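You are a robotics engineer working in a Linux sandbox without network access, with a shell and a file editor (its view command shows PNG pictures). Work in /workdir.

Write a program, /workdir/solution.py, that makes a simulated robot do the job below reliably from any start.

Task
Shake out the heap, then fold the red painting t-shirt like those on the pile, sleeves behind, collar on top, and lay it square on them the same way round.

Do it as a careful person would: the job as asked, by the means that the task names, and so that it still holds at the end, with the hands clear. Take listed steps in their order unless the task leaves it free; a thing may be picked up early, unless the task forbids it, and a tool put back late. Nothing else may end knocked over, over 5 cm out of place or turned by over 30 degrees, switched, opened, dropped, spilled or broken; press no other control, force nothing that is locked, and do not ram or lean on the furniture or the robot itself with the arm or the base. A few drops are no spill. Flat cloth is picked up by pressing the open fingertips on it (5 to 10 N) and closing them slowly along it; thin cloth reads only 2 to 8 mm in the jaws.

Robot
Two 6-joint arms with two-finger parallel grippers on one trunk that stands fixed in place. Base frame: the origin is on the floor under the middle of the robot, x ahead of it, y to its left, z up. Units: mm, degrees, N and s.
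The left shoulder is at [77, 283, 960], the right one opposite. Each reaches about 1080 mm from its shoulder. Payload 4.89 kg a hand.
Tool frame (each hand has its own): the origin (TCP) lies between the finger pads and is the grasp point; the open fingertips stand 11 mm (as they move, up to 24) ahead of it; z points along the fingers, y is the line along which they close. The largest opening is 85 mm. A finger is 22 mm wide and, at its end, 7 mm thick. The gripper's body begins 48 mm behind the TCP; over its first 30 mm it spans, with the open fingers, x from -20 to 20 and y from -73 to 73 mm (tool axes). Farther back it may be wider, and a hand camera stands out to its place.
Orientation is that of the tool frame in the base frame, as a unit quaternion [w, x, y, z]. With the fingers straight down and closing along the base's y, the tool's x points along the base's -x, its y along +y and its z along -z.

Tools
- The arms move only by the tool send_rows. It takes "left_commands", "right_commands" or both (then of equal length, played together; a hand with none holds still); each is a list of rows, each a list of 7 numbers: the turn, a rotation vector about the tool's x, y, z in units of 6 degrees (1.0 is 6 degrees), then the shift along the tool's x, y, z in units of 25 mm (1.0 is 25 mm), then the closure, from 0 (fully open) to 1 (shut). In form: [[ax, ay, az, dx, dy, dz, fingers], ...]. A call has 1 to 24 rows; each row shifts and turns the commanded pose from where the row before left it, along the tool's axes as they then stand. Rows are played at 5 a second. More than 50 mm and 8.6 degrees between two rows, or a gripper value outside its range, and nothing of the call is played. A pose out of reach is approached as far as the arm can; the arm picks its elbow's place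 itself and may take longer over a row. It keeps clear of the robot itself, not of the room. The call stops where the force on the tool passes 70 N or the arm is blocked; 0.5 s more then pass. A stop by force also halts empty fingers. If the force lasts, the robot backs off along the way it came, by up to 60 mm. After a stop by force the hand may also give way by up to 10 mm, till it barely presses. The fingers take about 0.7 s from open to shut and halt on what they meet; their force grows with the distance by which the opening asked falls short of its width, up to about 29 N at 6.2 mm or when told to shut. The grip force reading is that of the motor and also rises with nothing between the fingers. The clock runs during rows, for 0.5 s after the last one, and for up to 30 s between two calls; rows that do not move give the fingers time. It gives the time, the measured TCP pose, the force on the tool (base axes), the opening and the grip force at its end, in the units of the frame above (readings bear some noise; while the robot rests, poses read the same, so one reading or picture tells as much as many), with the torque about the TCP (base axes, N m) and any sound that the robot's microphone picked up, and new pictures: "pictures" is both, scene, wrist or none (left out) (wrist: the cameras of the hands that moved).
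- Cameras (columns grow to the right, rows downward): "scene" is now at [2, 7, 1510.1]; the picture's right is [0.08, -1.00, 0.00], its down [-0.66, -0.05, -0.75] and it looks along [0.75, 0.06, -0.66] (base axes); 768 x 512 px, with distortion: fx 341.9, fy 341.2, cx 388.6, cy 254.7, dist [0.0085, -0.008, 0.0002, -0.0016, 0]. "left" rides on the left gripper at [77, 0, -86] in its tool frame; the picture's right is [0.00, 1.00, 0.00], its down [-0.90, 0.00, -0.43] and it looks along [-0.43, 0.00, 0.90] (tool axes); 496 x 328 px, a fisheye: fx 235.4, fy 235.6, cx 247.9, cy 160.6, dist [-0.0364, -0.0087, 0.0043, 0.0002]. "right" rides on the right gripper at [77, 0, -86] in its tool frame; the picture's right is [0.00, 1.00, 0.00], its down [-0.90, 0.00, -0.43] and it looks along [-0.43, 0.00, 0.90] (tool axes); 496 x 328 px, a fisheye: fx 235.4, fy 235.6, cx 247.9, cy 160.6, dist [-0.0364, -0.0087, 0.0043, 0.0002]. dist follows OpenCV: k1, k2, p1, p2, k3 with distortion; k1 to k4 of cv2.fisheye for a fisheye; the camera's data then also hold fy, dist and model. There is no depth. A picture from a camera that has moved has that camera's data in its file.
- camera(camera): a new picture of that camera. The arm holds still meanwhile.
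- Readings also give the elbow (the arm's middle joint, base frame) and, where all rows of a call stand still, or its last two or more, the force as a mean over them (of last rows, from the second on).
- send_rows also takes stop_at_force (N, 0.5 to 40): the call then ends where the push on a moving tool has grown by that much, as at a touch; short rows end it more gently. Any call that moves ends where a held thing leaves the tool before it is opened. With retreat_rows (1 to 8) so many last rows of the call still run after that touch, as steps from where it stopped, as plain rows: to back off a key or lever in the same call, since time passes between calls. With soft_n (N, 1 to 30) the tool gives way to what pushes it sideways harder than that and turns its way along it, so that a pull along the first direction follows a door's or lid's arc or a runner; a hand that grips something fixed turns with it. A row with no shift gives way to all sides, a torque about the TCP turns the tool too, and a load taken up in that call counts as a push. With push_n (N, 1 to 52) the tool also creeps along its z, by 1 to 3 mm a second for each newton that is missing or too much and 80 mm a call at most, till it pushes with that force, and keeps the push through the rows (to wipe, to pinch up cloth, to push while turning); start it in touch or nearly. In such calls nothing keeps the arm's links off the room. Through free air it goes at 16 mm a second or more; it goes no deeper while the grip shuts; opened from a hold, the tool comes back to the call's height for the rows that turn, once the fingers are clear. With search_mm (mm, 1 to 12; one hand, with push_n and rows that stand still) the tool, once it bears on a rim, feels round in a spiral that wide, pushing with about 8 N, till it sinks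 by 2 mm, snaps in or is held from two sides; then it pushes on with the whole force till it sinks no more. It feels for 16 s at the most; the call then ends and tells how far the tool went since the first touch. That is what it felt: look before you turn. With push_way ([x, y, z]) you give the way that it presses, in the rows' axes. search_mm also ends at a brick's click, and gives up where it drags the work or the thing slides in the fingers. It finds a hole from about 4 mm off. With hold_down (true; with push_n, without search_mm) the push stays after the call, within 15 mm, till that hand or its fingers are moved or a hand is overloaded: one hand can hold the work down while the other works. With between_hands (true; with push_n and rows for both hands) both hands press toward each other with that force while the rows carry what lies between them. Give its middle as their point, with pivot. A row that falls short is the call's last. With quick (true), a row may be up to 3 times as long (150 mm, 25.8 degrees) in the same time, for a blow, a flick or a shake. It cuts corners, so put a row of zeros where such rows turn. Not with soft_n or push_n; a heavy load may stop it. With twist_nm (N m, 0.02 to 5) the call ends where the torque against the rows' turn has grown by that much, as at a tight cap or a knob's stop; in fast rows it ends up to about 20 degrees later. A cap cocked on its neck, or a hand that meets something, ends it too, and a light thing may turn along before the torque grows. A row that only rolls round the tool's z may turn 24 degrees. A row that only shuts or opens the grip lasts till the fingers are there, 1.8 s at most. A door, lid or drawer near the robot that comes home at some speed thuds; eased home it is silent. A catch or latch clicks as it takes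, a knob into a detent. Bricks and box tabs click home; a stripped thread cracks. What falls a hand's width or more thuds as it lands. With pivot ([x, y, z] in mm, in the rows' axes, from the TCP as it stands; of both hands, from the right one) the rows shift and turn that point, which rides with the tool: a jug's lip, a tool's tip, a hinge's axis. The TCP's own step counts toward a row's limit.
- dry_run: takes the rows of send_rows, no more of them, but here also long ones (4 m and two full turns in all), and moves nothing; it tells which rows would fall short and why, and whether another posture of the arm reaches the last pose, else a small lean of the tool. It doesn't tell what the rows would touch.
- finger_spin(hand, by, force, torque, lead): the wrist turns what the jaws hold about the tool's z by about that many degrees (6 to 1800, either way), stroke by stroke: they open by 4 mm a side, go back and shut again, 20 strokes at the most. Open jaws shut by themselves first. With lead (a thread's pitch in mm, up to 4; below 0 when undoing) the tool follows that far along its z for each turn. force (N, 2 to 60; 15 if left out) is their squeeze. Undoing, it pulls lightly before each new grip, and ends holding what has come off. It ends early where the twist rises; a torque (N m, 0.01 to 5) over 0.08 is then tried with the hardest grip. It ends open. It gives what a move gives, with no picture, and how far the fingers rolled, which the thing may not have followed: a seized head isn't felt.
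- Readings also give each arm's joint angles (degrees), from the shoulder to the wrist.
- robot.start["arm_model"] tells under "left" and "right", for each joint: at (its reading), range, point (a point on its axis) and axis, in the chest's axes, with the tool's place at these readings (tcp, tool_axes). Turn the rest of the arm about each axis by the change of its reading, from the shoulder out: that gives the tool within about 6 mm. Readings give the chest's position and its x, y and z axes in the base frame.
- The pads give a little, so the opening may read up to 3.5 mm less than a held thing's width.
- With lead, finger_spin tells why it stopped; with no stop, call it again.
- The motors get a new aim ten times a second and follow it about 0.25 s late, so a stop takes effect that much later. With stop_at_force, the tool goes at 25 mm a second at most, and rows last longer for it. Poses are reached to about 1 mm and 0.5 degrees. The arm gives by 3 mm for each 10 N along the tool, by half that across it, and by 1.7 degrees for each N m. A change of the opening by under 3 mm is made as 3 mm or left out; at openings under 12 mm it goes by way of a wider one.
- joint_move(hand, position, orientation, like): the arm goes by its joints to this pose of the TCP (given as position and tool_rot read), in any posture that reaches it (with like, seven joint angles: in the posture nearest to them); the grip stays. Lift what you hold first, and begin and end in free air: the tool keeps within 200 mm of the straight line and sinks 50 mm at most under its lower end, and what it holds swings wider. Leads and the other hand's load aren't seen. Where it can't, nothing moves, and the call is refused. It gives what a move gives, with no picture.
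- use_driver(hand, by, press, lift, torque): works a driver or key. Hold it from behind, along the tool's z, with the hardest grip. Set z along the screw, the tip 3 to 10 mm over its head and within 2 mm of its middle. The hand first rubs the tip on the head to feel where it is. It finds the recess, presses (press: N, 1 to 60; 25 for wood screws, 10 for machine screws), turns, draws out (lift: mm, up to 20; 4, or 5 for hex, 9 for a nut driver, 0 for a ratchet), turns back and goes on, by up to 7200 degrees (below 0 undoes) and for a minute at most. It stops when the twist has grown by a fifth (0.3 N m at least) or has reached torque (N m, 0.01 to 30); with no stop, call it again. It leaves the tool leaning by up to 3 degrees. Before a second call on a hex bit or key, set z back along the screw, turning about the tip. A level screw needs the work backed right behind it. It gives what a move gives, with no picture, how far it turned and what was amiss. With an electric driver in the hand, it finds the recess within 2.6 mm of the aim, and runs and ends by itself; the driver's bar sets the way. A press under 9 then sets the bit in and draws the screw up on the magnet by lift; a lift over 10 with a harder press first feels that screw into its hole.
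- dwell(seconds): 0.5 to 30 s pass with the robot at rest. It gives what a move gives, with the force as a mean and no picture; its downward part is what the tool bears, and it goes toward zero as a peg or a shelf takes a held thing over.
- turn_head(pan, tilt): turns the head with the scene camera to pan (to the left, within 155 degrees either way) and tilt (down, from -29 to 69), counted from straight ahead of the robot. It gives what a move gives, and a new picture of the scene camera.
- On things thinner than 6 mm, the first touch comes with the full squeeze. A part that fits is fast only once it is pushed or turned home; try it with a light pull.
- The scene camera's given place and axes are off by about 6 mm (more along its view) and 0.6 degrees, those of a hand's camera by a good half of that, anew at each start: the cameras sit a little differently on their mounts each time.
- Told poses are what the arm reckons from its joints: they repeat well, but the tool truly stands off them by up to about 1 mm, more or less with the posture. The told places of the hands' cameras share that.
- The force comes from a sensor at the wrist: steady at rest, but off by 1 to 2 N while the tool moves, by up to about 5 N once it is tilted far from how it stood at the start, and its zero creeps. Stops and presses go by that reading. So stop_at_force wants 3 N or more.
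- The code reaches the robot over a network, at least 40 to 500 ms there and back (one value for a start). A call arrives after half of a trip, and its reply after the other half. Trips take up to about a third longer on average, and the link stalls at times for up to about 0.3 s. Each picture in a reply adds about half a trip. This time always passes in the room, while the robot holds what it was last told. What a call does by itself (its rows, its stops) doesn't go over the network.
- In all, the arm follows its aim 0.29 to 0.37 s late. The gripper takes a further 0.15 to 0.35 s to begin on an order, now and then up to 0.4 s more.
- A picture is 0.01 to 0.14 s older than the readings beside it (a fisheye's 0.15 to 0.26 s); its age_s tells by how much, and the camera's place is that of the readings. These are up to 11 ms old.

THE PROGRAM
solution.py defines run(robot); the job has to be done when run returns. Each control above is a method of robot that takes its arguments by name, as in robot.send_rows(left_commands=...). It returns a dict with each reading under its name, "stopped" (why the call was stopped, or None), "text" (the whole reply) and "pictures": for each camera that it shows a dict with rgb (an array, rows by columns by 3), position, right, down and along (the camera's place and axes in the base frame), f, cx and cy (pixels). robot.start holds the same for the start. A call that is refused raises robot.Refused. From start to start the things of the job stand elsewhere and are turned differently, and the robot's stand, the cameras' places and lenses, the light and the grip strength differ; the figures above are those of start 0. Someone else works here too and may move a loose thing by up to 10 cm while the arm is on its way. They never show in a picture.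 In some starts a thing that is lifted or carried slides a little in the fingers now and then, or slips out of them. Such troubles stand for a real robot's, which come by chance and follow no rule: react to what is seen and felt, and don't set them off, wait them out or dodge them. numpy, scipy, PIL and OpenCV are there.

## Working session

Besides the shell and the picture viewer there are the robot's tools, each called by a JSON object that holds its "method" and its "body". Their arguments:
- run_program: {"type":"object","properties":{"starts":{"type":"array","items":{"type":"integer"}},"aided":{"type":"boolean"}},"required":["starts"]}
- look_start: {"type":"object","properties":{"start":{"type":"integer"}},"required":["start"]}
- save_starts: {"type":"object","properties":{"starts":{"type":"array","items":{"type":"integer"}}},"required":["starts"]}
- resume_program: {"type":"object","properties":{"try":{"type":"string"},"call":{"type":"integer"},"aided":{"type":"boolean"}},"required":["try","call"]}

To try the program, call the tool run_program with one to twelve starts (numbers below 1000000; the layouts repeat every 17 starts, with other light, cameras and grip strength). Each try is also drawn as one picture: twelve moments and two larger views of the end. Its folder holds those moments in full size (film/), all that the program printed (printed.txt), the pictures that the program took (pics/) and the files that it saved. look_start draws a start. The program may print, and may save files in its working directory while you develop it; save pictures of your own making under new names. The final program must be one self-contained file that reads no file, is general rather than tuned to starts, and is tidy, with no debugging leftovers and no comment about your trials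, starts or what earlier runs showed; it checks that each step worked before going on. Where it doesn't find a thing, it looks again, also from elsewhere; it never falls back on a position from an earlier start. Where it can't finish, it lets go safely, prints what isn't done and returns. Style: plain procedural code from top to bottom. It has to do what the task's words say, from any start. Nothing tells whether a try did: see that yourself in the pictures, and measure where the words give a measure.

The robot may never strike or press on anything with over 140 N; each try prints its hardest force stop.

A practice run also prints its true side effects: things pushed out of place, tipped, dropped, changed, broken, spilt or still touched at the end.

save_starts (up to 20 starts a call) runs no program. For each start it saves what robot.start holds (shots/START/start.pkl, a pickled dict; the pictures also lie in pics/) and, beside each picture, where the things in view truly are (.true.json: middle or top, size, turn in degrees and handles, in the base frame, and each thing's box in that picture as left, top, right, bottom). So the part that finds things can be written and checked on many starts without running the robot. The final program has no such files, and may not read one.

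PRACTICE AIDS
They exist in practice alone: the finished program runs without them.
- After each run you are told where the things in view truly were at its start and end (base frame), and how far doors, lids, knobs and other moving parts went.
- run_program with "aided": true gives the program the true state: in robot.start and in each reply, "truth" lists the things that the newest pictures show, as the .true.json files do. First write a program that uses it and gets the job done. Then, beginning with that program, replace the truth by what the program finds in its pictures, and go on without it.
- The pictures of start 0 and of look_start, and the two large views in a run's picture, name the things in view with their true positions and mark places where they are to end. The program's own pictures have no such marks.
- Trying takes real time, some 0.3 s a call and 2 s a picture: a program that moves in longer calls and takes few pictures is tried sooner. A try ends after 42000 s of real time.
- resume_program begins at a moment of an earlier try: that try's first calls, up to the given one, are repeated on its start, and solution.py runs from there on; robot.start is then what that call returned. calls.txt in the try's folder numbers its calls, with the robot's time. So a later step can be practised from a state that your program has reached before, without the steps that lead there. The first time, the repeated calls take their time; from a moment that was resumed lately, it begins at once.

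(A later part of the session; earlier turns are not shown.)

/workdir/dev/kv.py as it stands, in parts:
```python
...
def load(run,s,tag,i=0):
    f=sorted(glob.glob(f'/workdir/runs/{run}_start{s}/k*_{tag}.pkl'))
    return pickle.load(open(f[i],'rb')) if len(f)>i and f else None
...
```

```bash
cd /workdir/dev; cat fake.py; cat mont.py cam.py; ls /workdir/runs | head -100; ls /workdir/shots | head -60
```

```text
import pickle,json,sys,os,numpy as np,cv2
from scipy.spatial.transform import Rotation as Rot
exec(open('/workdir/dev/lib1.py').read().split("SIDE={'left'")[0].split('def init')[0]); SIDE={'left':1,'right':-1}
exec('def joints'+open('/workdir/dev/lib1.py').read().split('def joints')[1])
class Refused(Exception): pass
SH=np.array([(0,25),(60,0),(155,48),(271,134),(207,217),(172,206),(175,456)],float); SH=np.vstack([SH,SH[::-1]*[-1,1]])
def segdist(a,b,c,d):
    t=np.linspace(0,1,8)[:,None]; P=a+(b-a)*t; Q=c+(d-c)*t
    return np.linalg.norm(P[:,None]-Q[None],axis=2).min()
class Fake:
    Refused=Refused
    def __init__(s,n,G):
        s.G=G; s.n=n; s.start=pickle.load(open(f'/workdir/shots/{n%17}/start.pkl','rb'))
        s.tr=json.load(open(f'/workdir/shots/{n%17}/pics/000_scene.true.json'))['things']+json.load(open(f'/workdir/shots/{n%17}/pics/000_left.true.json'))['things']
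        s.r=dict(s.start); s.r['text']=''; s.poly=None; s.cmd={}; s.minarm=1e9; s.bad=[]; s.last={}; s.rays={}; s.minshelf=1e9
    def world(s,released):
        G=s.G; tag=G['D']['tag']; way=G['way']; S=G['S']
        L,R=G['pose']('left')[0],G['pose']('right')[0]
        def put(o,a,pts): return np.array([o+way(a)*x+way(a+90)*y for x,y in pts])[:,:2]
        if s.poly is None:
            o=[x for x in s.tr if x['name'].startswith('red')][0]; c=G['in_frame'](o['centre']); k=G['in_frame'](o['own_corners'][2]); a=G['heading'](k-c)
            s.poly=put(c,a,[(70,-35),(125,-35),(125,35),(70,35),(40,100),(-60,95),(-90,0),(-60,-95),(40,-100)])
            ps=[x for x in s.tr if x['name'].startswith('folded')]
            if ps: o=max(ps,key=lambda x:x['centre'][2]); s.pile=(G['in_frame'](o['centre']),o['yaw']+90+np.degrees(S['turn'].as_rotvec()[2]))
            else: s.pile=(np.array([170+s.n*5,640+(s.n%3)*40,0.]),[-22,22][s.n%2])
        if tag=='hang' and L[2]<200: s.poly=put(L,90,[(0,0),(-200,60),(-380,50),(-470,10),(-380,-50),(-200,-60)])
        if released:
            P={h:G['in_frame'](p) for h,p in s.rel.items()}
            if tag in('diag','sleeves','flat'):
                m=(P['left']+P['right'])/2; a=G['heading'](P['left']-P['right'])-90; s.m,s.a=m,a
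                if tag=='diag': s.poly=put(m,a,[(0,255),(170,215),(260,135),(325,-100),(225,-125),(205,-95),(0,-255)])
                if tag=='sleeves': s.poly=put(m,a,[(0,250),(90,215),(90,172),(350,175),(350,-175),(90,-172),(90,-215),(0,-250)])
                if tag=='flat': s.poly=put(m,a,[(450-d,b) for b,d in SH]); s.lim=[-999,999]; s.hl=[-999,999]
            if tag in('sideL','sideR'):
                i=int(tag=='sideL'); sg=1 if i else -1
                for p in P.values():
                    if (p-s.m)@way(s.a)>200: s.lim[i]=105*sg
                    else: s.hl[i]=105*sg
                s.poly=put(s.m,s.a,[(450-d,np.clip(b,*(s.lim if d<300 else s.hl))) for b,d in SH])
            if tag=='half':
                m=sum(P.values())/len(P); s.poly=put(m,s.a,[(50,105),(50,-105),(-190,-105),(-190,105)])
            if tag=='end': s.poly=put(P['left'],s.pile[1],[(-15,105),(-15,-105),(225,-105),(225,105)])
    def render(s,h):
        G=s.G; pic=dict(s.start['pictures'][h])
        if h=='scene': return pic
        p=np.array(s.r[h+'_position']); q=s.r[h+'_tool_rot']; R=Rot.from_quat([*q[1:],q[0]])
        pic.update(position=p+R.apply([77,0,-86]),right=R.apply([0,1,0]),down=R.apply([-0.9026,0,-0.4305]),along=R.apply([-0.4305,0,0.9026]))
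        if h not in s.rays:
            uv=np.stack(np.meshgrid(np.arange(496.),np.arange(328.)),-1).reshape(-1,1,2); K=np.array([[pic['f'],0,pic['cx']],[0,pic['fy'],pic['cy']],[0,0,1]])
            s.rays[h]=cv2.fisheye.undistortPoints(uv,K,np.array(pic['dist'][:4],float)).reshape(328,496,2)
        xy=s.rays[h]; A=G['S']['turn'].apply(np.array([pic['right'],pic['down'],pic['along']])); d=xy[...,:1]*A[0]+xy[...,1:]*A[1]+A[2]; o=G['in_frame'](pic['position'])
        tex=np.zeros((1100,1700,3),np.uint8)+120; tex[200:1000,200:1500]=(200,175,125)
        def px(P): return np.round(np.asarray(P)[:,1::-1]+200).astype(np.int32)
        def samp(t,z):
            P=o+d*((z-o[2])/np.minimum(d[...,2:],-0.01)); return cv2.remap(t,(P[...,1]+200).astype(np.float32),(P[...,0]+200).astype(np.float32),cv2.INTER_LINEAR)
        end=G['D']['tag'] in('end','side')
        t2=np.zeros_like(tex); c,a=s.pile; way=G['way']
        cv2.fillPoly(t2,[px([c+way(a)*x+way(a+90)*y for x,y in((113,105),(113,-105),(-113,-105),(-113,105))])],(100,165,110))
        cv2.ellipse(t2,tuple(px([c+way(a)*113])[0].tolist()),(60,60),-a,180,360,(80,135,90),12)
        cv2.fillPoly(t2 if end else tex,[px(s.poly)],(175,75,65))
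        im=samp(tex,5); i2=samp(t2,59 if end else 34); m=i2.max(2)>60; im[m]=i2[m]
        g=s.r[h+'_finger_gap']; x=int(20+g*1.0)
        for sg in (-1,1): cv2.fillPoly(im,[np.array([(248+sg*x,205),(248+sg*(x+25),205),(248+sg*(x+130),328),(248+sg*(x-10),328)])],(40,40,40))
        pic['rgb']=im; return pic
    def rep(s,dt,cams=(),released=False,stopped=None):
        s.r['time_s']=round(s.r['time_s']+dt+0.8,1); s.G['S']['now'].update(s.r); s.world(released)
        s.r['pictures']={c:s.render(c) for c in cams}; s.r['stopped']=stopped
        return dict(s.r)
    def send_rows(s,left_commands=None,right_commands=None,quick=False,pictures='none',push_n=None,stop_at_force=None,**k):
        cm={h:r for h,r in (('left',left_commands),('right',right_commands)) if r}; n=len(next(iter(cm.values()))); G=s.G
        assert all(1<=len(r)<=24 and len(r)==n for r in cm.values())
        st={}; s.rel={}; stopped=None
        for h in SIDE:
            q=s.r[h+'_tool_rot']; st[h]=[np.array(s.r[h+'_position']),Rot.from_quat([*q[1:],q[0]])]
            if h in cm and h in s.cmd: st[h][0]=s.cmd.pop(h)
        for i in range(n):
            for h,rows in cm.items():
                r=rows[i]; p,R=st[h]; m=3 if quick else 1
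                if np.linalg.norm(r[3:6])*25>50*m or np.linalg.norm(r[:3])*6>8.6*m or not 0<=r[6]<=1: raise Refused(str(r))
                p=p+R.apply(np.array(r[3:6])*25); R=R*Rot.from_rotvec(np.radians(np.array(r[:3])*6)); st[h]=[p,R]
                j=joints(h,p,R); tag=G['D']['tag']
                if j is None or j[2]<5 or j[2]>160 or abs(j[5])>170 or j[1]>110 or j[1]<-90 or abs(j[0])>165 or not 12<j[4]<168: s.bad.append((tag,h,G['in_frame'](p).round().tolist(),None if j is None else j.round().tolist()))
                elif h in s.last and np.abs(j-s.last[h]).max()>42: s.bad.append((tag,h,'jump',(j-s.last[h]).round().tolist()))
                if j is not None: s.last[h]=j
                if s.r[h+'_finger_gap']<6 and r[6]<0.9 and tag not in('start',): s.rel[h]=p
                s.r[h+'_finger_gap']=max(3,85*(1-r[6]))
            B={h:G['arm_balls'](h,G['in_frame'](st[h][0]),G['S']['turn']*st[h][1]) for h in SIDE}
            if B['left'] is not None and B['right'] is not None:
                a,b=B['left'],B['right']; d=(np.linalg.norm(a[:,None,:3]-b[None,:,:3],axis=2)-a[:,None,3]-b[None,:,3]).min()
                if d<s.minarm: s.minarm=d; s.armtag=(G['D']['tag'],G['D']['n'],i,[int(v) for v in np.unravel_index((np.linalg.norm(a[:,None,:3]-b[None,:,:3],axis=2)-a[:,None,3]-b[None,:,3]).argmin(),(10,10))],[G['in_frame'](st[h][0]).round().tolist() for h in SIDE])
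            if stop_at_force and i==n-2: stopped='force'; break
        for h in cm:
            p,R=st[h]; q=R.as_quat(); s.r[h+'_position']=p.tolist(); s.r[h+'_tool_rot']=[q[3],*q[:3]]
            if push_n: s.cmd[h]=p+R.apply([0,0,4])
        return s.rep(0.2*n+(2 if push_n else 0),{'none':[],'wrist':list(cm),'both':list(cm)+['scene'],'scene':['scene']}[pictures],bool(s.rel),stopped)
    def camera(s,camera): return s.rep(-0.5,[camera])
    def turn_head(s,**k): return s.rep(0.5,['scene'])
    def dwell(s,seconds): return s.rep(seconds)
if __name__=='__main__':
    for n in [int(a) for a in sys.argv[1:]] or range(17):
        G={}; exec(open('/workdir/solution.py').read(),G); G['D']['fake']=True
        os.makedirs(f'/tmp/f/x_start{n}',exist_ok=True); os.chdir(f'/tmp/f/x_start{n}')
        r=Fake(n,G); print(n,end=' '); G['run'](r)
        print('    t',r.r['time_s'],'calls',G['D']['n'],'arms',round(r.minarm),r.armtag,'near',G['S'].get('near'),'bad',len(r.bad),r.bad[:2])
import sys,cv2,numpy as np,os
def mont(files,cols,w,out='/tmp/m.png',crop=None):
    ims=[]
    for f in files:
        im=cv2.imread(f) if isinstance(f,str) else f
        if crop: im=im[crop[1]:crop[3],crop[0]:crop[2]]
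        im=cv2.resize(im,(w,int(w*im.shape[0]/im.shape[1])),interpolation=cv2.INTER_CUBIC if w>im.shape[1] else cv2.INTER_AREA)
        if isinstance(f,str):
            t=f.split('/'); t=[a for a in t if 'start' in a][:1]+[t[-1][:-4]]
            cv2.putText(im,' '.join(t),(4,14),0,0.45,(0,0,0),3); cv2.putText(im,' '.join(t),(4,14),0,0.45,(0,255,255),1)
        ims.append(im)
    H=max(i.shape[0] for i in ims)
    ims=[np.pad(i,((0,H-i.shape[0]),(0,0),(0,0))) for i in ims]
    while len(ims)%cols: ims.append(np.zeros_like(ims[0]))
    cv2.imwrite(out,np.vstack([np.hstack(ims[i:i+cols]) for i in range(0,len(ims),cols)]))
if __name__=='__main__':
    a=sys.argv[1:]; crop=None
    if a[0].startswith('c='): crop=[int(v) for v in a.pop(0)[2:].split(',')]
    mont(a[2:],int(a[0]),int(a[1]),crop=crop)
import numpy as np, cv2
def project(pic, P):
    P=np.asarray(P,float)
    d=P-np.asarray(pic['position'])
    x=d@np.asarray(pic['right']); y=d@np.asarray(pic['down']); z=d@np.asarray(pic['along'])
    k=pic['dist']
    if pic['model']=='fisheye':
        r=np.hypot(x,y)+1e-9; t=np.arctan2(r,z)
        td=t*(1+k[0]*t**2+k[1]*t**4+k[2]*t**6+k[3]*t**8)
        u=x/r*td; v=y/r*td; ok=t<1.2
    else:
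        zz=np.maximum(z,1e-6); a=x/zz; b=y/zz; r2=a*a+b*b; ok=(z>1)&(r2<3)
        r2=np.minimum(r2,3)
        s=1+k[0]*r2+k[1]*r2**2+k[4]*r2**3
        u=a*s+2*k[2]*a*b+k[3]*(r2+2*a*a); v=b*s+k[2]*(r2+2*b*b)+2*k[3]*a*b
    uv=np.stack([pic['f']*u+pic['cx'],pic['fy']*v+pic['cy']],-1)
    uv[~ok]=-1e4
    return uv
def ortho(pic,x0,x1,y0,y1,z,res=2.):
    xs=np.arange(x1,x0,-res); ys=np.arange(y1,y0,-res)
    X,Y=np.meshgrid(xs,ys,indexing='ij')
    uv=project(pic,np.stack([X,Y,np.full_like(X,z)],-1)).astype(np.float32)
    return cv2.remap(pic['rgb'],uv[...,0],uv[...,1],cv2.INTER_CUBIC)
002_start9
003_start0
004_start1
004_start12
004_start14
004_start16
004_start4
004_start5
004_start7
004_start8
005_start14
006_start4
007_start1
007_start12
007_start14
007_start16
007_start18
007_start21
007_start22
007_start29
007_start31
007_start33
007_start4
007_start5
008_start17
008_start19
008_start23
008_start24
008_start25
008_start26
008_start28
008_start30
008_start35
008_start38
008_start39
008_start48
009_start17
009_start28
009_start30
009_start39
0
1
10
11
12
13
14
15
16
2
3
4
5
6
7
8
9
```

```bash
cd /workdir/runs; cat 008_start17/log.txt | cut -c1-230 | head -150
```

```text
{'tilt': 35.0, 'stroke': 28.0, 'spread': 10.0, 'two': False, 'half': 2, 'scoop': 50, 'order': 1, 'arch': 130.0, 'gap': 65.0, 'outside': 10.0, 'spring': 15.0, 'lay_tilt': 40.0, 'lay_stroke': 0.0}
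#1 start send6 real 5 sim 2.1 l:[220, 593, 300] g85.1 f0.1 F[1, -1, -1] r:[40, -320, 270] g85.1 f0.0 F[0, 0, 0]  
#2 start send2 real 10 sim 3.4 l:[220, 593, 300] g85.1 f0.0 F[0, -1, -1] r:[40, -320, 269] g85.1 f0.0 F[0, 0, 0]  
   T [[289, 145, 1], [338, 195, 1], [454, 167, 1], [374, 135, 1]] neck [365, 151, 76] open 0.17 top 105.0
pile [213. 731.   0.] 4.0 [223. 194.] [0.044, 0.023, 0.014, 0.017] 0.96
#3 start send5 real 16 sim 5.4 l:[273, 496, 50] g0.0 f16.0 F[0, 0, 0] r:[40, -321, 269] g85.1 f0.1 F[0, 0, -1]  
#4 start send12 real 26 sim 7.8 l:[273, 496, 24] g0.0 f16.2 F[0, 0, 1] r:[40, -321, 270] g85.1 f0.1 F[0, 0, 0] STOP stopped in row 8 (left hand): the force on the tool changed by as much as was asked; the commanded pose now lies o
table felt 739.8 gap 0.0 [0.5, -0.4, 1.3]
#5 start send4 real 31 sim 9.5 l:[272, 497, 190] g0.0 f15.8 F[0, 0, -1] r:[40, -321, 272] g85.1 f0.2 F[-1, 0, 0]  
#6 start send6 real 37 sim 11.6 l:[213, 731, 100] g0.0 f16.5 F[0, 0, -1] r:[40, -320, 272] g85.1 f0.0 F[0, 0, 0]  
#7 start send12 real 49 sim 14.2 l:[213, 730, 67] g0.0 f17.2 F[0, 0, 0] r:[40, -320, 272] g85.1 f0.0 F[0, 0, 0] STOP stopped in row 10 (left hand): the force on the tool changed by as much as was asked; the commanded pose now lies
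pile felt 42.7 [0.3, -0.3, -0.1]
#8 start send5 real 57 sim 16.1 l:[213, 674, 300] g85.1 f0.1 F[0, -1, -1] r:[40, -320, 272] g85.1 f0.0 F[0, 0, 0]  
   T [[289, 145, 3], [338, 195, 3], [454, 167, 3], [374, 135, 3]] neck [365, 151, 78] open 0.17 top 105.0
pile [213. 736.   0.] 6.0 [226. 206.] [0.043, 0.022, 0.013, 0.017] 0.95
middle 280.0 near 35.0
#9 heap send7 real 64 sim 18.6 l:[348, 108, 243] g85.1 f0.2 F[0, 0, -1] r:[40, -320, 272] g85.1 f0.0 F[-1, 0, 0]  
   T [[289, 145, 3], [338, 195, 3], [454, 167, 3], [374, 135, 3]] neck [365, 151, 78] open 0.17 top 105.0
pose left [435. 184.] aside, lean (0.0, 0)
#10 heap send5 real 71 sim 20.6 l:[436, 184, 135] g60.3 f0.1 F[0, 0, 0] r:[40, -321, 270] g85.1 f0.1 F[0, 0, 0]  
   T [[289, 145, 3], [338, 195, 3], [454, 167, 3], [374, 135, 3]] neck [365, 151, 78] open 0.17 top 105.0
shift 6.0 0.0 0.108
#11 heap send4 real 117 sim 22.5 l:[441, 184, 25] g60.3 f0.0 F[0, 0, 1] r:[40, -321, 270] g85.1 f0.0 F[0, 0, 0]  
#12 heap send1P real 308 sim 25.2 l:[441, 183, 29] g8.1 f13.7 F[1, -1, 7] r:[39, -321, 270] g85.1 f0.0 F[0, 0, 0]  
#13 heap send17 real 550 sim 30.4 l:[147, 70, 586] g8.1 f13.2 F[0, 0, -1] r:[39, -321, 270] g85.1 f0.0 F[-1, 0, 0]  
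#14 hang send15 real 728 sim 34.3 l:[147, 569, 193] g8.1 f13.2 F[0, 0, 1] r:[144, 148, 252] g85.1 f0.0 F[-1, 0, 0]  
   T [[157, 177, 10], [92, 355, 12], [179, 564, 179], [63, 214, 15]] neck [168, 450, 63] open 0.3 top 196.0
check h0 [156. 179.   0.] -87 dist [  2. 188. 386. 100.]
pose right [155. 201.] aside, lean (0.0, 0)
#15 drag send3 real 815 sim 36.0 l:[147, 569, 193] g8.1 f13.1 F[0, 0, 1] r:[156, 201, 137] g50.0 f0.0 F[0, 0, 0]  
   T [[157, 177, 10], [92, 355, 12], [179, 564, 179], [63, 214, 15]] neck [168, 450, 63] open 0.3 top 196.0
shift 0.0 0.0 0.015
#16 drag send4 real 912 sim 37.8 l:[147, 569, 193] g8.1 f13.2 F[0, 0, 0] r:[155, 202, 26] g50.3 f0.0 F[0, 0, 1]  
#17 drag send1P real 1062 sim 40.7 l:[147, 569, 194] g8.1 f13.5 F[0, 0, 0] r:[155, 202, 28] g4.4 f19.7 F[0, -1, 8]  
#18 diag send22 real 1359 sim 46.0 l:[36, 431, 35] g8.1 f13.3 F[2, 0, 4] r:[35, 39, 35] g4.4 f19.9 F[0, 0, 0]  
#19 diag send8 real 1499 sim 49.6 l:[234, 374, 307] g85.1 f0.1 F[0, 0, 0] r:[234, 96, 308] g85.1 f0.1 F[-1, 0, 0]  
   T [[28, 16, 7], [147, 192, 3], [67, 437, 21], [358, 224, 10]] neck [156, 425, 4] open 0.49 top 42.0
hem [248. 378.   0.] [352. 204.   0.] 202 0.61
check s2 [ 37. 479.   0.] 89 dist [462. 306.  51. 409.]
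check s3 [355. 210.   0.] -18 dist [381. 209. 368.  15.]
pose left [ 37. 455.] aside, lean (0.0, 0)
pose right [333. 217.] aside, lean (0.0, 0)
#20 diag send5 real 1507 sim 52.0 l:[37, 454, 136] g50.0 f0.2 F[0, 0, 0] r:[333, 217, 137] g50.3 f0.1 F[-1, 0, 0]  
   T [[28, 16, 7], [147, 192, 3], [67, 437, 21], [358, 224, 10]] neck [156, 425, 4] open 0.49 top 42.0
shift 2.0 -6.0 0.151
shift 2.0 4.0 0.01
#21 diag send4 real 1544 sim 53.9 l:[40, 449, 30] g51.1 f1.5 F[0, 0, 8] r:[335, 221, 27] g50.3 f0.1 F[0, 0, 0]  
#22 diag send1P real 1947 sim 59.8 l:[39, 449, 34] g6.3 f11.5 F[-1, 0, 7] r:[336, 222, 28] g4.8 f3.9 F[-1, -1, 7]  
#23 sleeves send22 real 2387 sim 65.3 l:[34, 416, 37] g5.2 f19.6 F[2, 0, 6] r:[34, 54, 35] g4.4 f3.9 F[0, 0, 0]  
#24 sleeves send7 real 2557 sim 69.4 l:[234, 373, 306] g85.1 f0.0 F[0, 0, 0] r:[232, 98, 308] g85.1 f0.2 F[0, 0, 0]  
   T [[391, 115, 8], [317, 458, 7], [18, 415, 29], [41, 29, 19]] neck [165, 272, 31] open 0.6 top 57.0
hem [313. 450.   0.] [388. 115.   0.] 344 0.98
spots 6
pose left [305. 428.] aside, lean (0.0, 0)
pose right [371. 131.] aside, lean (0.0, 0)
#25 sleeves send4 real 2563 sim 71.3 l:[304, 427, 137] g45.1 f0.1 F[0, -1, 1] r:[371, 130, 137] g45.1 f0.1 F[-1, 0, 0]  
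   T [[391, 115, 8], [317, 458, 7], [18, 415, 29], [41, 29, 19]] neck [165, 272, 31] open 0.6 top 57.0
shift 0.0 0.0 0.021
shift 2.0 0.0 0.008
#26 sleeves send3 real 2583 sim 73.0 l:[305, 428, 28] g45.1 f0.0 F[0, 0, 1] r:[374, 132, 28] g45.1 f0.1 F[0, 0, 0]  
#27 sleeves send1P real 2966 sim 78.9 l:[305, 428, 28] g3.7 f19.9 F[-1, 1, 7] r:[373, 132, 28] g4.1 f7.3 F[-1, 2, 6]  
#28 flat send22 real 3287 sim 84.4 l:[35, 433, 37] g3.3 f19.9 F[1, 0, 1] r:[35, 127, 35] g4.1 f6.9 F[0, 0, 1]  
#29 flat send7 real 3382 sim 87.3 l:[267, 418, 308] g85.1 f0.0 F[0, 0, 0] r:[266, 143, 308] g85.1 f0.0 F[-1, 0, 0]  
   T [[48, 109, 25], [46, 455, 21], [381, 515, 10], [393, 127, 23]] neck [326, 281, 4] open 0.76 top 41.0
spots 0 area 139636.0
shape flat [ 15. 279.] 2.3 len 382 
     L [176, 176, 173, 172, 171, 170, 170, 169, 168, 169, 168, 166, 165, 182, 207, 212, 219, 223] 
     R [-168, -165, -166, -171, -171, -170, -171, -172, -173, -173, -174, -175, -176, -193, -199, -206, -211, -214]
hem [ 36. 117.   0.] [ 23. 450.   0.] 334 1.0
pose left [ 37. 431.] aside, lean (0.0, 0)
pose right [ 48. 137.] aside, lean (0.0, 0)
#30 flat send4 real 3389 sim 89.3 l:[37, 431, 137] g45.1 f0.1 F[1, -1, 0] r:[48, 136, 138] g45.1 f0.0 F[0, 0, 0]  
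   T [[48, 109, 25], [46, 455, 21], [381, 515, 10], [393, 127, 23]] neck [326, 281, 4] open 0.76 top 41.0
shift 8.0 2.0 0.016
shift 2.0 -2.0 0.02
#31 flat send3 real 3412 sim 91.0 l:[45, 433, 28] g45.1 f0.1 F[0, 0, 0] r:[50, 135, 28] g45.5 f0.1 F[0, 0, 1]  
#32 flat send1P real 3733 sim 96.9 l:[45, 433, 28] g4.4 f19.6 F[-1, 0, 6] r:[51, 136, 29] g6.3 f8.1 F[0, 0, 7]  
#33 flat send23 real 4038 sim 102.5 l:[34, 429, 35] g4.1 f19.4 F[1, 0, 0] r:[34, 131, 34] g4.8 f19.9 F[0, 0, 1]  
#34 flat send7 real 4123 sim 105.9 l:[266, 419, 309] g85.1 f0.0 F[0, 0, 0] r:[266, 142, 309] g84.7 f0.0 F[0, 0, 0]  
   T [[-1, 108, 3], [-11, 444, 20], [346, 476, 8], [372, 104, 18]] neck [451, 273, 5] open 0.88 top 33.0
shape flat [ -4. 281.] -1.1 len 456 
     L [170, 172, 172, 171, 173, 174, 174, 174, 175, 173, 173, 174, 172, 185, 189, 199, 212, 218, 221, 209, 159, 123] 
     R [-176, -170, -170, -171, -175, -173, -172, -174, -173, -173, -175, -174, -176, -187, -195, -205, -212, -218, -220, -199, -159, -115]
pose left [359.  79.] aside, lean (0.0, 0)
#35 sideR send6 real 4131 sim 108.2 l:[359, 78, 139] g44.8 f0.1 F[1, 0, 0] r:[39, -319, 268] g84.7 f0.1 F[0, 0, 0]  
   T [[-1, 108, 3], [-11, 444, 20], [346, 476, 8], [372, 104, 18]] neck [451, 273, 5] open 0.88 top 33.0
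shift 0.0 4.0 0.006
#36 sideR send3 real 4151 sim 109.9 l:[360, 84, 29] g45.1 f1.3 F[0, 0, 1] r:[39, -320, 268] g84.7 f0.1 F[0, 0, 0]  
#37 sideR send1P real 4283 sim 112.8 l:[360, 84, 30] g6.3 f12.2 F[-1, 1, 6] r:[39, -320, 268] g84.7 f0.0 F[0, 0, 0]  
#38 sideR send20 real 4449 sim 118.2 l:[224, 415, 310] g85.1 f0.1 F[0, 0, -1] r:[224, 138, 309] g84.7 f0.0 F[0, 0, 0]  
   T [[7, 100, 6], [-7, 443, 22], [347, 476, 8], [375, 269, 21]] neck [454, 263, 4] open 0.76 top 41.0
pose right [ 34. 114.] aside, lean (0.0, 0)
#39 sideR send6 real 4458 sim 120.5 l:[164, 574, 309] g85.1 f0.2 F[0, 0, 0] r:[34, 114, 138] g44.8 f0.1 F[0, 0, 0]  
   T [[7, 100, 6], [-7, 443, 22], [347, 476, 8], [375, 269, 21]] neck [454, 263, 4] open 0.76 top 41.0
shift -6.0 0.0 0.015
#40 sideR send3 real 4477 sim 122.2 l:[164, 574, 309] g85.1 f0.0 F[0, 0, 0] r:[28, 115, 28] g44.8 f0.1 F[0, 0, 1]  
#41 sideR send1P real 4703 sim 128.1 l:[164, 574, 309] g85.1 f0.1 F[0, 0, 0] r:[28, 115, 29] g3.0 f5.6 F[0, 0, 6]  
#42 sideR send20 real 4827 sim 133.6 l:[224, 414, 309] g85.1 f0.1 F[0, 0, 0] r:[225, 139, 308] g85.1 f0.1 F[-1, 0, 0]  
   T [[-11, 216, 15], [-10, 428, 20], [346, 476, 8], [370, 271, 20]] neck [454, 263, 4] open 0.72 top 40.0
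pose left [356. 460.] aside, lean (0.0, 0)
#43 sideL send6 real 4835 sim 136.1 l:[356, 461, 138] g45.1 f0.0 F[0, 0, 0] r:[39, -320, 271] g85.1 f0.1 F[0, 1, 0]  
   T [[-11, 216, 15], [-10, 428, 20], [346, 476, 8], [370, 271, 20]] neck [454, 263, 4] open 0.72 top 40.0
shift 4.0 0.0 0.011
#44 sideL send3 real 4854 sim 137.8 l:[359, 460, 28] g45.1 f0.0 F[1, 0, 1] r:[39, -320, 272] g85.1 f0.1 F[-1, 0, 0]  
#45 sideL send1P real 4980 sim 141.0 l:[360, 460, 28] g4.8 f19.3 F[0, -2, 6] r:[39, -320, 272] g85.1 f0.1 F[-1, 0, 0]  
#46 sideL send20 real 5220 sim 147.5 l:[224, 414, 311] g85.1 f0.0 F[0, 0, 0] r:[224, 138, 310] g85.1 f0.0 F[0, 0, 0]  
   T [[-8, 218, 17], [7, 433, 17], [350, 312, 11], [377, 251, 35]] neck [456, 277, 4] open 0.56 top 35.0
pose left [ 27. 417.] aside, lean (0.0, 0)
#47 sideL send6 real 5231 sim 150.8 l:[27, 417, 138] g45.1 f0.1 F[1, 0, 0] r:[40, -321, 270] g85.1 f0.0 F[-1, 0, 0]  
   T [[-8, 218, 17], [7, 433, 17], [350, 312, 11], [377, 251, 35]] neck [456, 277, 4] open 0.56 top 35.0
shift 4.0 4.0 0.057
#48 sideL send3 real 5253 sim 152.5 l:[31, 420, 27] g45.1 f0.0 F[0, 1, 0] r:[41, -320, 270] g85.1 f0.1 F[0, 0, 0]  
#49 sideL send1P real 5322 sim 154.6 l:[31, 420, 28] g4.4 f19.5 F[-3, 0, 14] r:[40, -320, 270] g85.1 f0.1 F[-1, 0, 0]  
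#50 sideL send20 real 5512 sim 161.0 l:[224, 414, 310] g84.7 f0.1 F[0, 0, 0] r:[224, 138, 308] g85.1 f0.0 F[0, 0, 0]  
   T [[-11, 227, 16], [-6, 319, 22], [350, 312, 11], [377, 252, 35]] neck [456, 277, 4] open 0.52 top 35.0
shape strip [-14. 274.] -0.5 len 467 
     L [93, 95, 97, 101, 103, 105, 108, 108, 108, 108, 108, 106, 107, 103, 101, 101, 99, 99, 98, 96, 92, 90, 86] 
     R [-95, -95, -95, -103, -105, -107, -108, -108, -108, -106, -106, -104, -103, -103, -101, -101, -95, -99, -98, -98, -96, -90, -84]
pose left [ -2. 348.] aside, lean (0.0, 9)
pose right [ -0. 198.] aside, lean (0.0, 9)
#51 sideL send4 real 5521 sim 163.9 l:[-2, 369, 142] g50.0 f0.1 F[1, 0, 1] r:[0, 179, 142] g50.3 f0.1 F[-1, 0, -1]  
   T [[-11, 227, 16], [-6, 319, 22], [350, 312, 11], [377, 252, 35]] neck [456, 277, 4] open 0.52 top 35.0
shift 4.0 4.0 0.046
shift 6.0 -2.0 0.027
#52 sideL send4 real 5550 sim 165.8 l:[2, 355, 33] g50.0 f0.1 F[1, 0, 1] r:[7, 193, 33] g50.3 f0.3 F[0, 0, 0]  
#53 sideL send1P real 5688 sim 169.3 l:[3, 355, 30] g4.1 f19.8 F[0, 0, 6] r:[6, 194, 32] g3.7 f19.9 F[-1, -2, 7]  
   guard right [451. 190.  61.] [0. 0. 0.] lean 48
   guard right [475. 183.  96.] [0. 0. 0.] lean 54
   guard right [499. 175. 130.] [0. 0. 0.] lean 60
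   guard right [434. 104. 150.] [0. 0. 0.] lean 54
   guard right [368.  33. 170.] [0. 0. 0.] lean 48
#54 half send22 real 5858 sim 175.6 l:[289, 214, 260] g85.1 f0.2 F[1, 0, -1] r:[38, -321, 270] g85.1 f0.1 F[-1, 0, -1]  
   T [[446, 240, 31], [448, 301, 14], [339, 308, 10], [370, 249, 27]] neck [445, 270, 4] open 0.25 top 52.0
shape packet [220. 275.] -0.0 len 230 
     L [109, 107, 61, 95, 95, 95, 95, 93, 91, 93, 91] 
     R [-97, -99, -95, -95, -95, -95, -93, -93, -91, -89, -85]
#55 half send11 real 5887 sim 179.1 l:[233, 274, 42] g60.3 f0.0 F[-4, 1, 1] r:[39, -322, 271] g85.1 f0.1 F[-1, 0, 0]  
   T [[446, 240, 31], [448, 301, 14], [339, 308, 10], [370, 249, 27]] neck [445, 270, 4] open 0.25 top 52.0
#56 half send1 real 5943 sim 181.1 l:[233, 274, 42] g4.1 f20.4 F[-4, 0, 1] r:[39, -322, 271] g85.1 f0.1 F[-1, 0, 0]  
   T [[445, 239, 31], [448, 301, 14], [340, 308, 11], [369, 249, 28]] neck [444, 270, 4] open 0.25 top 52.0
#57 half send2 real 5987 sim 182.5 l:[244, 275, 82] g4.1 f19.5 F[-3, 0, 0] r:[39, -322, 271] g85.1 f0.0 F[-1, 0, 0]  
#58 half send24 real 6161 sim 188.2 l:[353, 750, 318] g4.1 f19.7 F[0, 0, -1] r:[39, -322, 271] g85.1 f0.0 F[0, 0, 0]  
#59 carry send6 real 6208 sim 190.6 l:[352, 750, 318] g4.1 f20.1 F[1, 0, -1] r:[253, 306, 231] g85.1 f0.3 F[0, 0, 0]  
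   T [[375, 768, 43], [335, 678, 49], [424, 717, 50], [360, 818, 35]] neck [302, 758, 83] open 0.11 top 322.0
#60 carry send16 real 6341 sim 194.9 l:[99, 725, 93] g4.1 f20.0 F[-2, 0, 1] r:[253, 306, 231] g85.1 f0.1 F[0, 0, -1]  
#61 laid came0 real 6348 sim 194.9 l:[99, 725, 93] g4.1 f20.0 F[-2, 0, 1] r:[253, 306, 231] g85.1 f0.1 F[0, 0, -1]  taken
   T [[337, 768, 51], [334, 677, 45], [359, 719, 61], [341, 817, 26]] neck [307, 758, 50] open 0.26 top 107.0
#62 end send16 real 6402 sim 200.1 l:[212, 677, 320] g85.1 f0.1 F[0, 0, -1] r:[253, 306, 231] g85.1 f0.0 F[0, 0, 0]  
   T [[337, 768, 51], [334, 677, 45], [359, 719, 62], [341, 817, 25]] neck [306, 758, 50] open 0.27 top 106.0
final off 15 -9 turn 31 size 243 x 201 fill 0.85
```

View /workdir/start0/pics/000_scene.png

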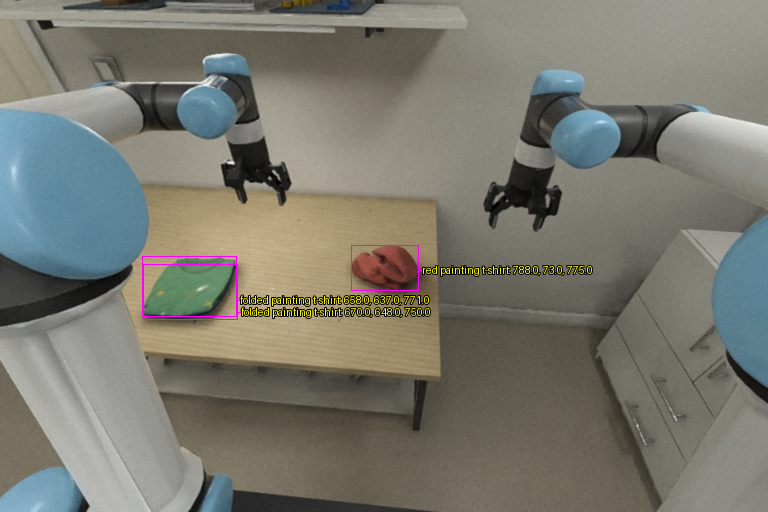

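```bash
cd /workdir/dev; python3 ov.py b=-60,620,-40,900 008 4 470 6 19,24,29,34,38,42,46,50,54,62 17; ls /workdir/runs/008_start17 | head -70 | tr '\n' ' '; cat /workdir/shots/0/pics/000_scene.true.json | head -c 3000
```

```text
calls.txt film film.png k002_start.pkl k008_start.pkl k009_heap.pkl k010_heap.pkl k014_hang.pkl k015_drag.pkl k019_diag.pkl k020_diag.pkl k024_sleeves.pkl k025_sleeves.pkl k029_flat.pkl k030_flat.pkl k034_flat.pkl k035_sideR.pkl k038_sideR.pkl k039_sideR.pkl k042_sideR.pkl k043_sideL.pkl k046_sideL.pkl k047_sideL.pkl k050_sideL.pkl k051_sideL.pkl k054_half.pkl k055_half.pkl k056_half.pkl k059_carry.pkl k061_laid.pkl k062_end.pkl k063_side.pkl log.txt pics printed.txt solution.py {"time_s": 0.0, "things": [{"name": "red painting t-shirt", "centre": [788.0, 73.0, 775.0], "corners": [[705.0, 18.0, 800.0], [791.0, -24.0, 771.0], [910.0, 97.0, 745.0], [812.0, 190.0, 743.0]], "top_z": 843.0, "own_corners": [[729.0, 46.0, 741.0], [778.0, 96.0, 741.0], [894.0, 68.0, 741.0], [814.0, 36.0, 741.0]], "lies_open": 0.17, "neck": [805.0, 52.0, 816.0], "box": [351, 245, 418, 290]}, {"name": "folded painting t-shirt", "centre": [658.0, 637.0, 771.0], "size": [215.0, 244.0, 21.0], "yaw": -82.0, "tilt": 0, "foot_top_z": [761.0, 781.0], "box": [142, 256, 236, 316]}, {"name": "folded painting t-shirt", "centre": [670.0, 648.0, 750.0], "size": [215.0, 244.0, 21.0], "yaw": -84.0, "tilt": 0, "foot_top_z": [738.0, 762.0], "box": [143, 264, 237, 319]}]}
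```

View /tmp/m.png

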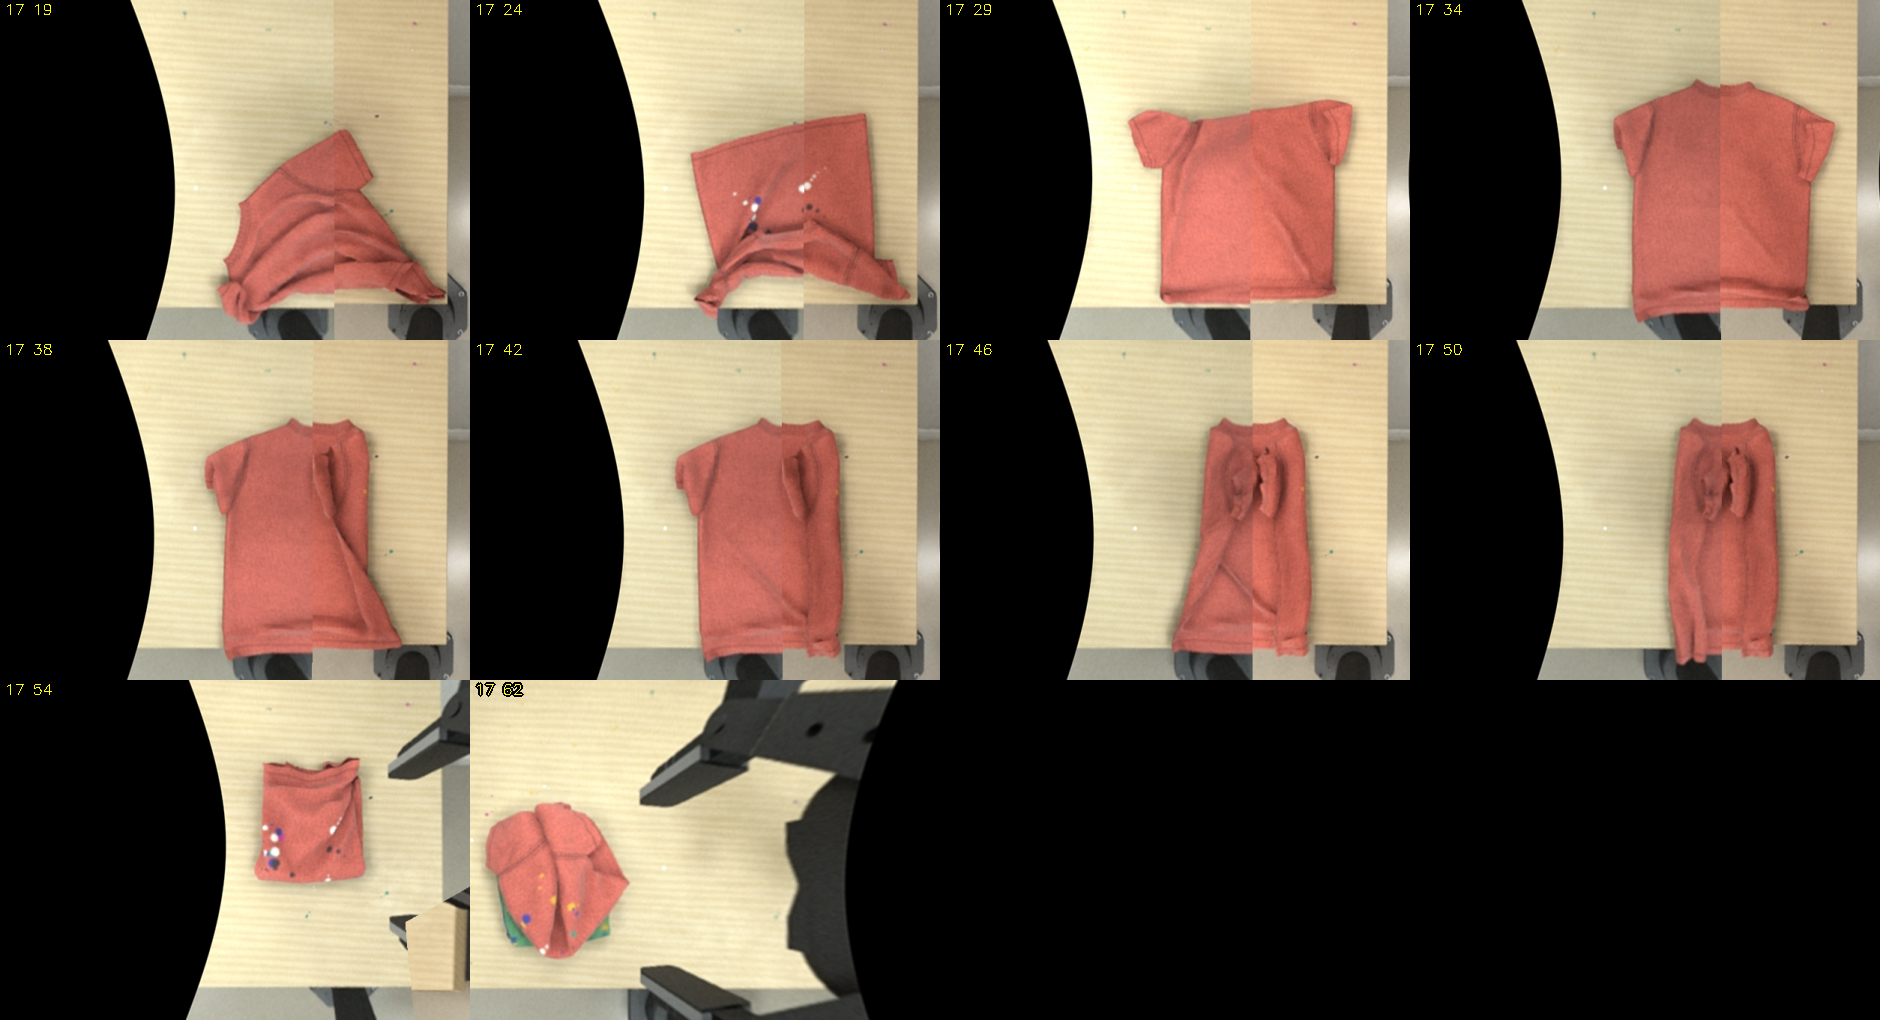

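```bash
cd /workdir/runs; cut -c1-170 009_start17/log.txt | grep -v '   T' | head -50; echo; tail -12 008_start25/log.txt | cut -c1-330; for s in 17 19 28 39 24; do echo $s; grep -A2 'shape strip\|shape packet' 008_start$s/log.txt | cut -c1-150; done
```

```text
{'tilt': 0.0, 'stroke': 28.0, 'spread': 10.0, 'two': False, 'half': 2, 'scoop': 0, 'order': 1, 'arch': 130.0, 'gap': 65.0, 'outside': 10.0, 'spring': 15.0, 'lay_tilt': 0.
#1 start send6 real 4 sim 2.2 l:[220, 593, 299] g85.1 f0.1 F[1, -1, -1] r:[39, -321, 270] g85.1 f0.0 F[0, 0, 0]  
#2 start send2 real 7 sim 3.6 l:[220, 623, 301] g85.1 f0.1 F[0, -1, -1] r:[40, -321, 270] g85.1 f0.1 F[0, 0, 0]  
pile [213. 738.   0.] 0.0 [228. 210.] [0.044, 0.024, 0.015, 0.015] 0.9
   pile truth [218. 736.  33.] 8.0 [215.0, 244.0, 21.0]
   pile truth [230. 747.  12.] 6.0 [215.0, 244.0, 21.0]
plan (array([213., 538.,   0.]), np.float64(0.0))
#3 start send17 real 16 sim 8.0 l:[214, 869, 17] g85.1 f0.0 F[1, 1, 2] r:[40, -320, 269] g85.1 f0.0 F[0, 0, 0]  
#4 start send13 real 31 sim 11.8 l:[213, 668, 17] g85.1 f0.0 F[1, 2, 1] r:[40, -320, 269] g85.1 f0.0 F[0, 0, 0]  
#5 start send14 real 40 sim 15.7 l:[212, 481, 300] g85.1 f0.0 F[0, 0, -1] r:[40, -320, 270] g85.1 f0.1 F[0, 0, 0]  
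pile [197. 549.   0.] -5.0 [224. 204.] [0.041, 0.021, 0.014, 0.016] 0.94
   pile truth [202. 549.  33.] -2.0 [215.0, 244.0, 21.0]
   pile truth [211. 548.  12.] -5.0 [215.0, 244.0, 21.0]
plan (array([214.40666579, 748.6717216 ,   0.        ]), np.float64(-5.0))
#6 start send10 real 48 sim 18.7 l:[186, 433, 16] g85.1 f0.1 F[0, -1, -2] r:[40, -320, 269] g85.1 f0.0 F[-1, 0, 0]  
#7 start send13 real 62 sim 22.4 l:[205, 632, 21] g86.6 f0.0 F[-1, -7, 8] r:[40, -321, 269] g85.1 f0.0 F[0, 0, 0]  
#8 start send7 real 69 sim 24.9 l:[216, 693, 296] g85.1 f0.0 F[0, -1, -1] r:[40, -320, 269] g85.1 f0.0 F[-1, 0, 0]  
pile [213. 746.   0.] -1.0 [227. 202.] [0.045, 0.021, 0.013, 0.018] 0.94
   pile truth [217. 746.  33.] -3.0 [215.0, 244.0, 21.0]
   pile truth [226. 740.  12.] -5.0 [215.0, 244.0, 21.0]
#9 start send3 real 74 sim 27.2 l:[213, 746, 100] g0.0 f16.0 F[1, 0, 0] r:[40, -320, 269] g85.1 f0.1 F[0, 0, 0]  
#10 start send2P real 77 sim 28.5 l:[213, 746, 97] g0.0 f15.9 F[0, 0, 0] r:[40, -320, 269] g85.1 f0.0 F[0, 0, 0]  
felt 72.80000000000003
#11 start send3 real 81 sim 30.0 l:[213, 745, 200] g0.0 f16.2 F[0, 0, 0] r:[40, -320, 269] g85.1 f0.0 F[0, 0, 0]  

                   ~~~~~~~~~~~~^^^^^^^^^^^^^^^^^
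  File "solution.py", line 826, in fold_in_half
    aside = pinch(cloth, {hand: (point, angle) for hand, point in grips.items()}, gap=50.0, level=11.0, **({} if OPT['half'] == 2 else dict(right=parked())))
  File "solution.py", line 588, in pinch
    check_hold(targets)
    ~~~~~~~~~~^^^^^^^^^
  File "solution.py", line 595, in check_hold
    raise Trouble('the %s hand holds no cloth' % hand)
<run_path>.Trouble: the left hand holds no cloth

#54 fail came0 real 5341 sim 164.4 l:[132, 353, 30] g0.0 f27.4 F[0, -1, 8] r:[131, 210, 32] g1.5 f35.6 F[-1, -2, 6]  taken
   T [[121, 244, 16], [126, 313, 22], [496, 298, 38], [494, 279, 12]] neck [461, 284, 4] open 0.47 top 44.0
17
shape strip [-14. 274.] -0.5 len 467 
     L [93, 95, 97, 101, 103, 105, 108, 108, 108, 108, 108, 106, 107, 103, 101, 101, 99, 99, 98, 96, 92, 90, 86] 
     R [-95, -95, -95, -103, -105, -107, -108, -108, -108, -106, -106, -104, -103, -103, -101, -101, -95, -99, -98, -98, -96, -90, -84]
--
shape packet [220. 275.] -0.0 len 230 
     L [109, 107, 61, 95, 95, 95, 95, 93, 91, 93, 91] 
     R [-97, -99, -95, -95, -95, -95, -93, -93, -91, -89, -85]
19
shape strip [ -5. 279.] 0.9 len 440 
     L [100, 102, 102, 104, 103, 105, 105, 104, 104, 104, 103, 103, 103, 102, 100, 100, 100, 99, 99, 95, 86] 
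     R [-94, -98, -100, -103, -103, -105, -106, -106, -106, -106, -105, -103, -103, -102, -100, -100, -99, -99, -99, -91, -86]
28
shape strip [-13. 257.] 3.2 len 454 
     L [72, 79, 86, 95, 102, 111, 114, 117, 114, 109, 109, 108, 107, 106, 103, 100, 99, 97, 94, 93, 90, 89] 
     R [-92, -95, -96, -99, -103, -104, -107, -110, -109, -108, -109, -107, -106, -105, -104, -101, -100, -99, -96, -93, -91, -89]
--
shape packet [173. 273.] 1.6 len 263 
     L [111, 116, 112, 107, 99, 98, 96, 95, 90, 90, 89, 87] 
     R [-47, -114, -112, -103, -101, -98, -97, -95, -92, -90, -87, -84]
39
shape strip [ 25. 260.] -0.7 len 439 
     L [76, 78, 80, 83, 87, 83, 85, 86, 86, 86, 86, 85, 85, 85, 87, 86, 88, 92, 94, 95, 95] 
     R [-92, -94, -76, -78, -81, -79, -79, -83, -82, -102, -102, -116, -113, -101, -95, -93, -90, -90, -92, -86, -79]
--
shape packet [242. 247.] 3.0 len 217 
     L [93, 90, 86, 88, 89, 89, 90, 91, 92, 89] 
     R [-108, -97, -84, -85, -84, -83, -90, -95, -100, -83]
24
shape strip [-15. 287.] 1.1 len 466 
     L [79, 83, 88, 98, 98, 97, 97, 96, 98, 98, 97, 97, 95, 94, 94, 93, 91, 89, 88, 88, 86, 83, 77] 
     R [-83, -93, -92, -94, -97, -99, -99, -100, -98, -96, -95, -93, -93, -92, -90, -89, -91, -89, -90, -90, -88, -87, -85]
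--
shape packet [230. 297.] 0.0 len 246 
     L [85, 85, 85, 85, 87, 87, 87, 87, 87, 85, 73, 49] 
     R [-79, -87, -87, -85, -83, -81, -79, -79, -81, -85, -83, -63]
```

```bash
cd /workdir/dev; python3 ov.py b=-60,620,-40,600 008 6 310 6 diag.0 ; cp /tmp/m.png /tmp/m1.png; grep -h "^middle" /workdir/runs/008_start*/log.txt | tr '\n' ';'; python3 - <<'E'
import pickle
s=pickle.load(open('/workdir/shots/0/start.pkl','rb'))
print(s['arm_model']['left'])
E
```

```text
middle 280.0 near 35.0;middle 280.0 near 35.0;middle 256.54840228733167 near 130.0;middle 280.0 near 35.0;middle 280.0 near 170.0;middle 280.0 near 105.0;middle 255.0 near 35.0;middle 255.0 near 35.0;middle 280.0 near 70.0;middle 280.0 near 110.0;middle 280.0 near 85.0;middle 280.0 near 105.0;{'at': [-6.99, 15.99, 0.0, 83.0, 98.99, 89.99, -6.98], 'range': [[-170.0, 170.0], [-95.0, 112.0], [0.0, 0.0], [2.0, 164.0], [-66.0, 273.0], [-170.0, 170.0], [-175.0, 175.0]], 'point': [[60.0, 420.0, 0.0], [76.8, 283.0, 0.0], [76.8, 283.0, 0.0], [177.0, 427.3, 408.6], [561.4, 474.4, 347.4], [576.8, 348.3, 347.4], [676.1, 360.5, 247.4]], 'axis': [[0.0, 0.0, -1.0], [-0.1216, 0.9926, 0.0], [0.0, 0.0, 0.0], [-0.1216, 0.9926, 0.0], [0.1216, -0.9926, 0.0], [0.9926, 0.1216, 0.0001], [-0.0001, 0.0001, 1.0]], 'slides': [False, False, False, False, False, False, False], 'tcp': [676.1, 360.5, 105.3], 'tool_axes': [[-1.0, -0.0001, -0.0001], [-0.0001, 1.0, -0.0001], [0.0001, -0.0001, -1.0]]}
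```

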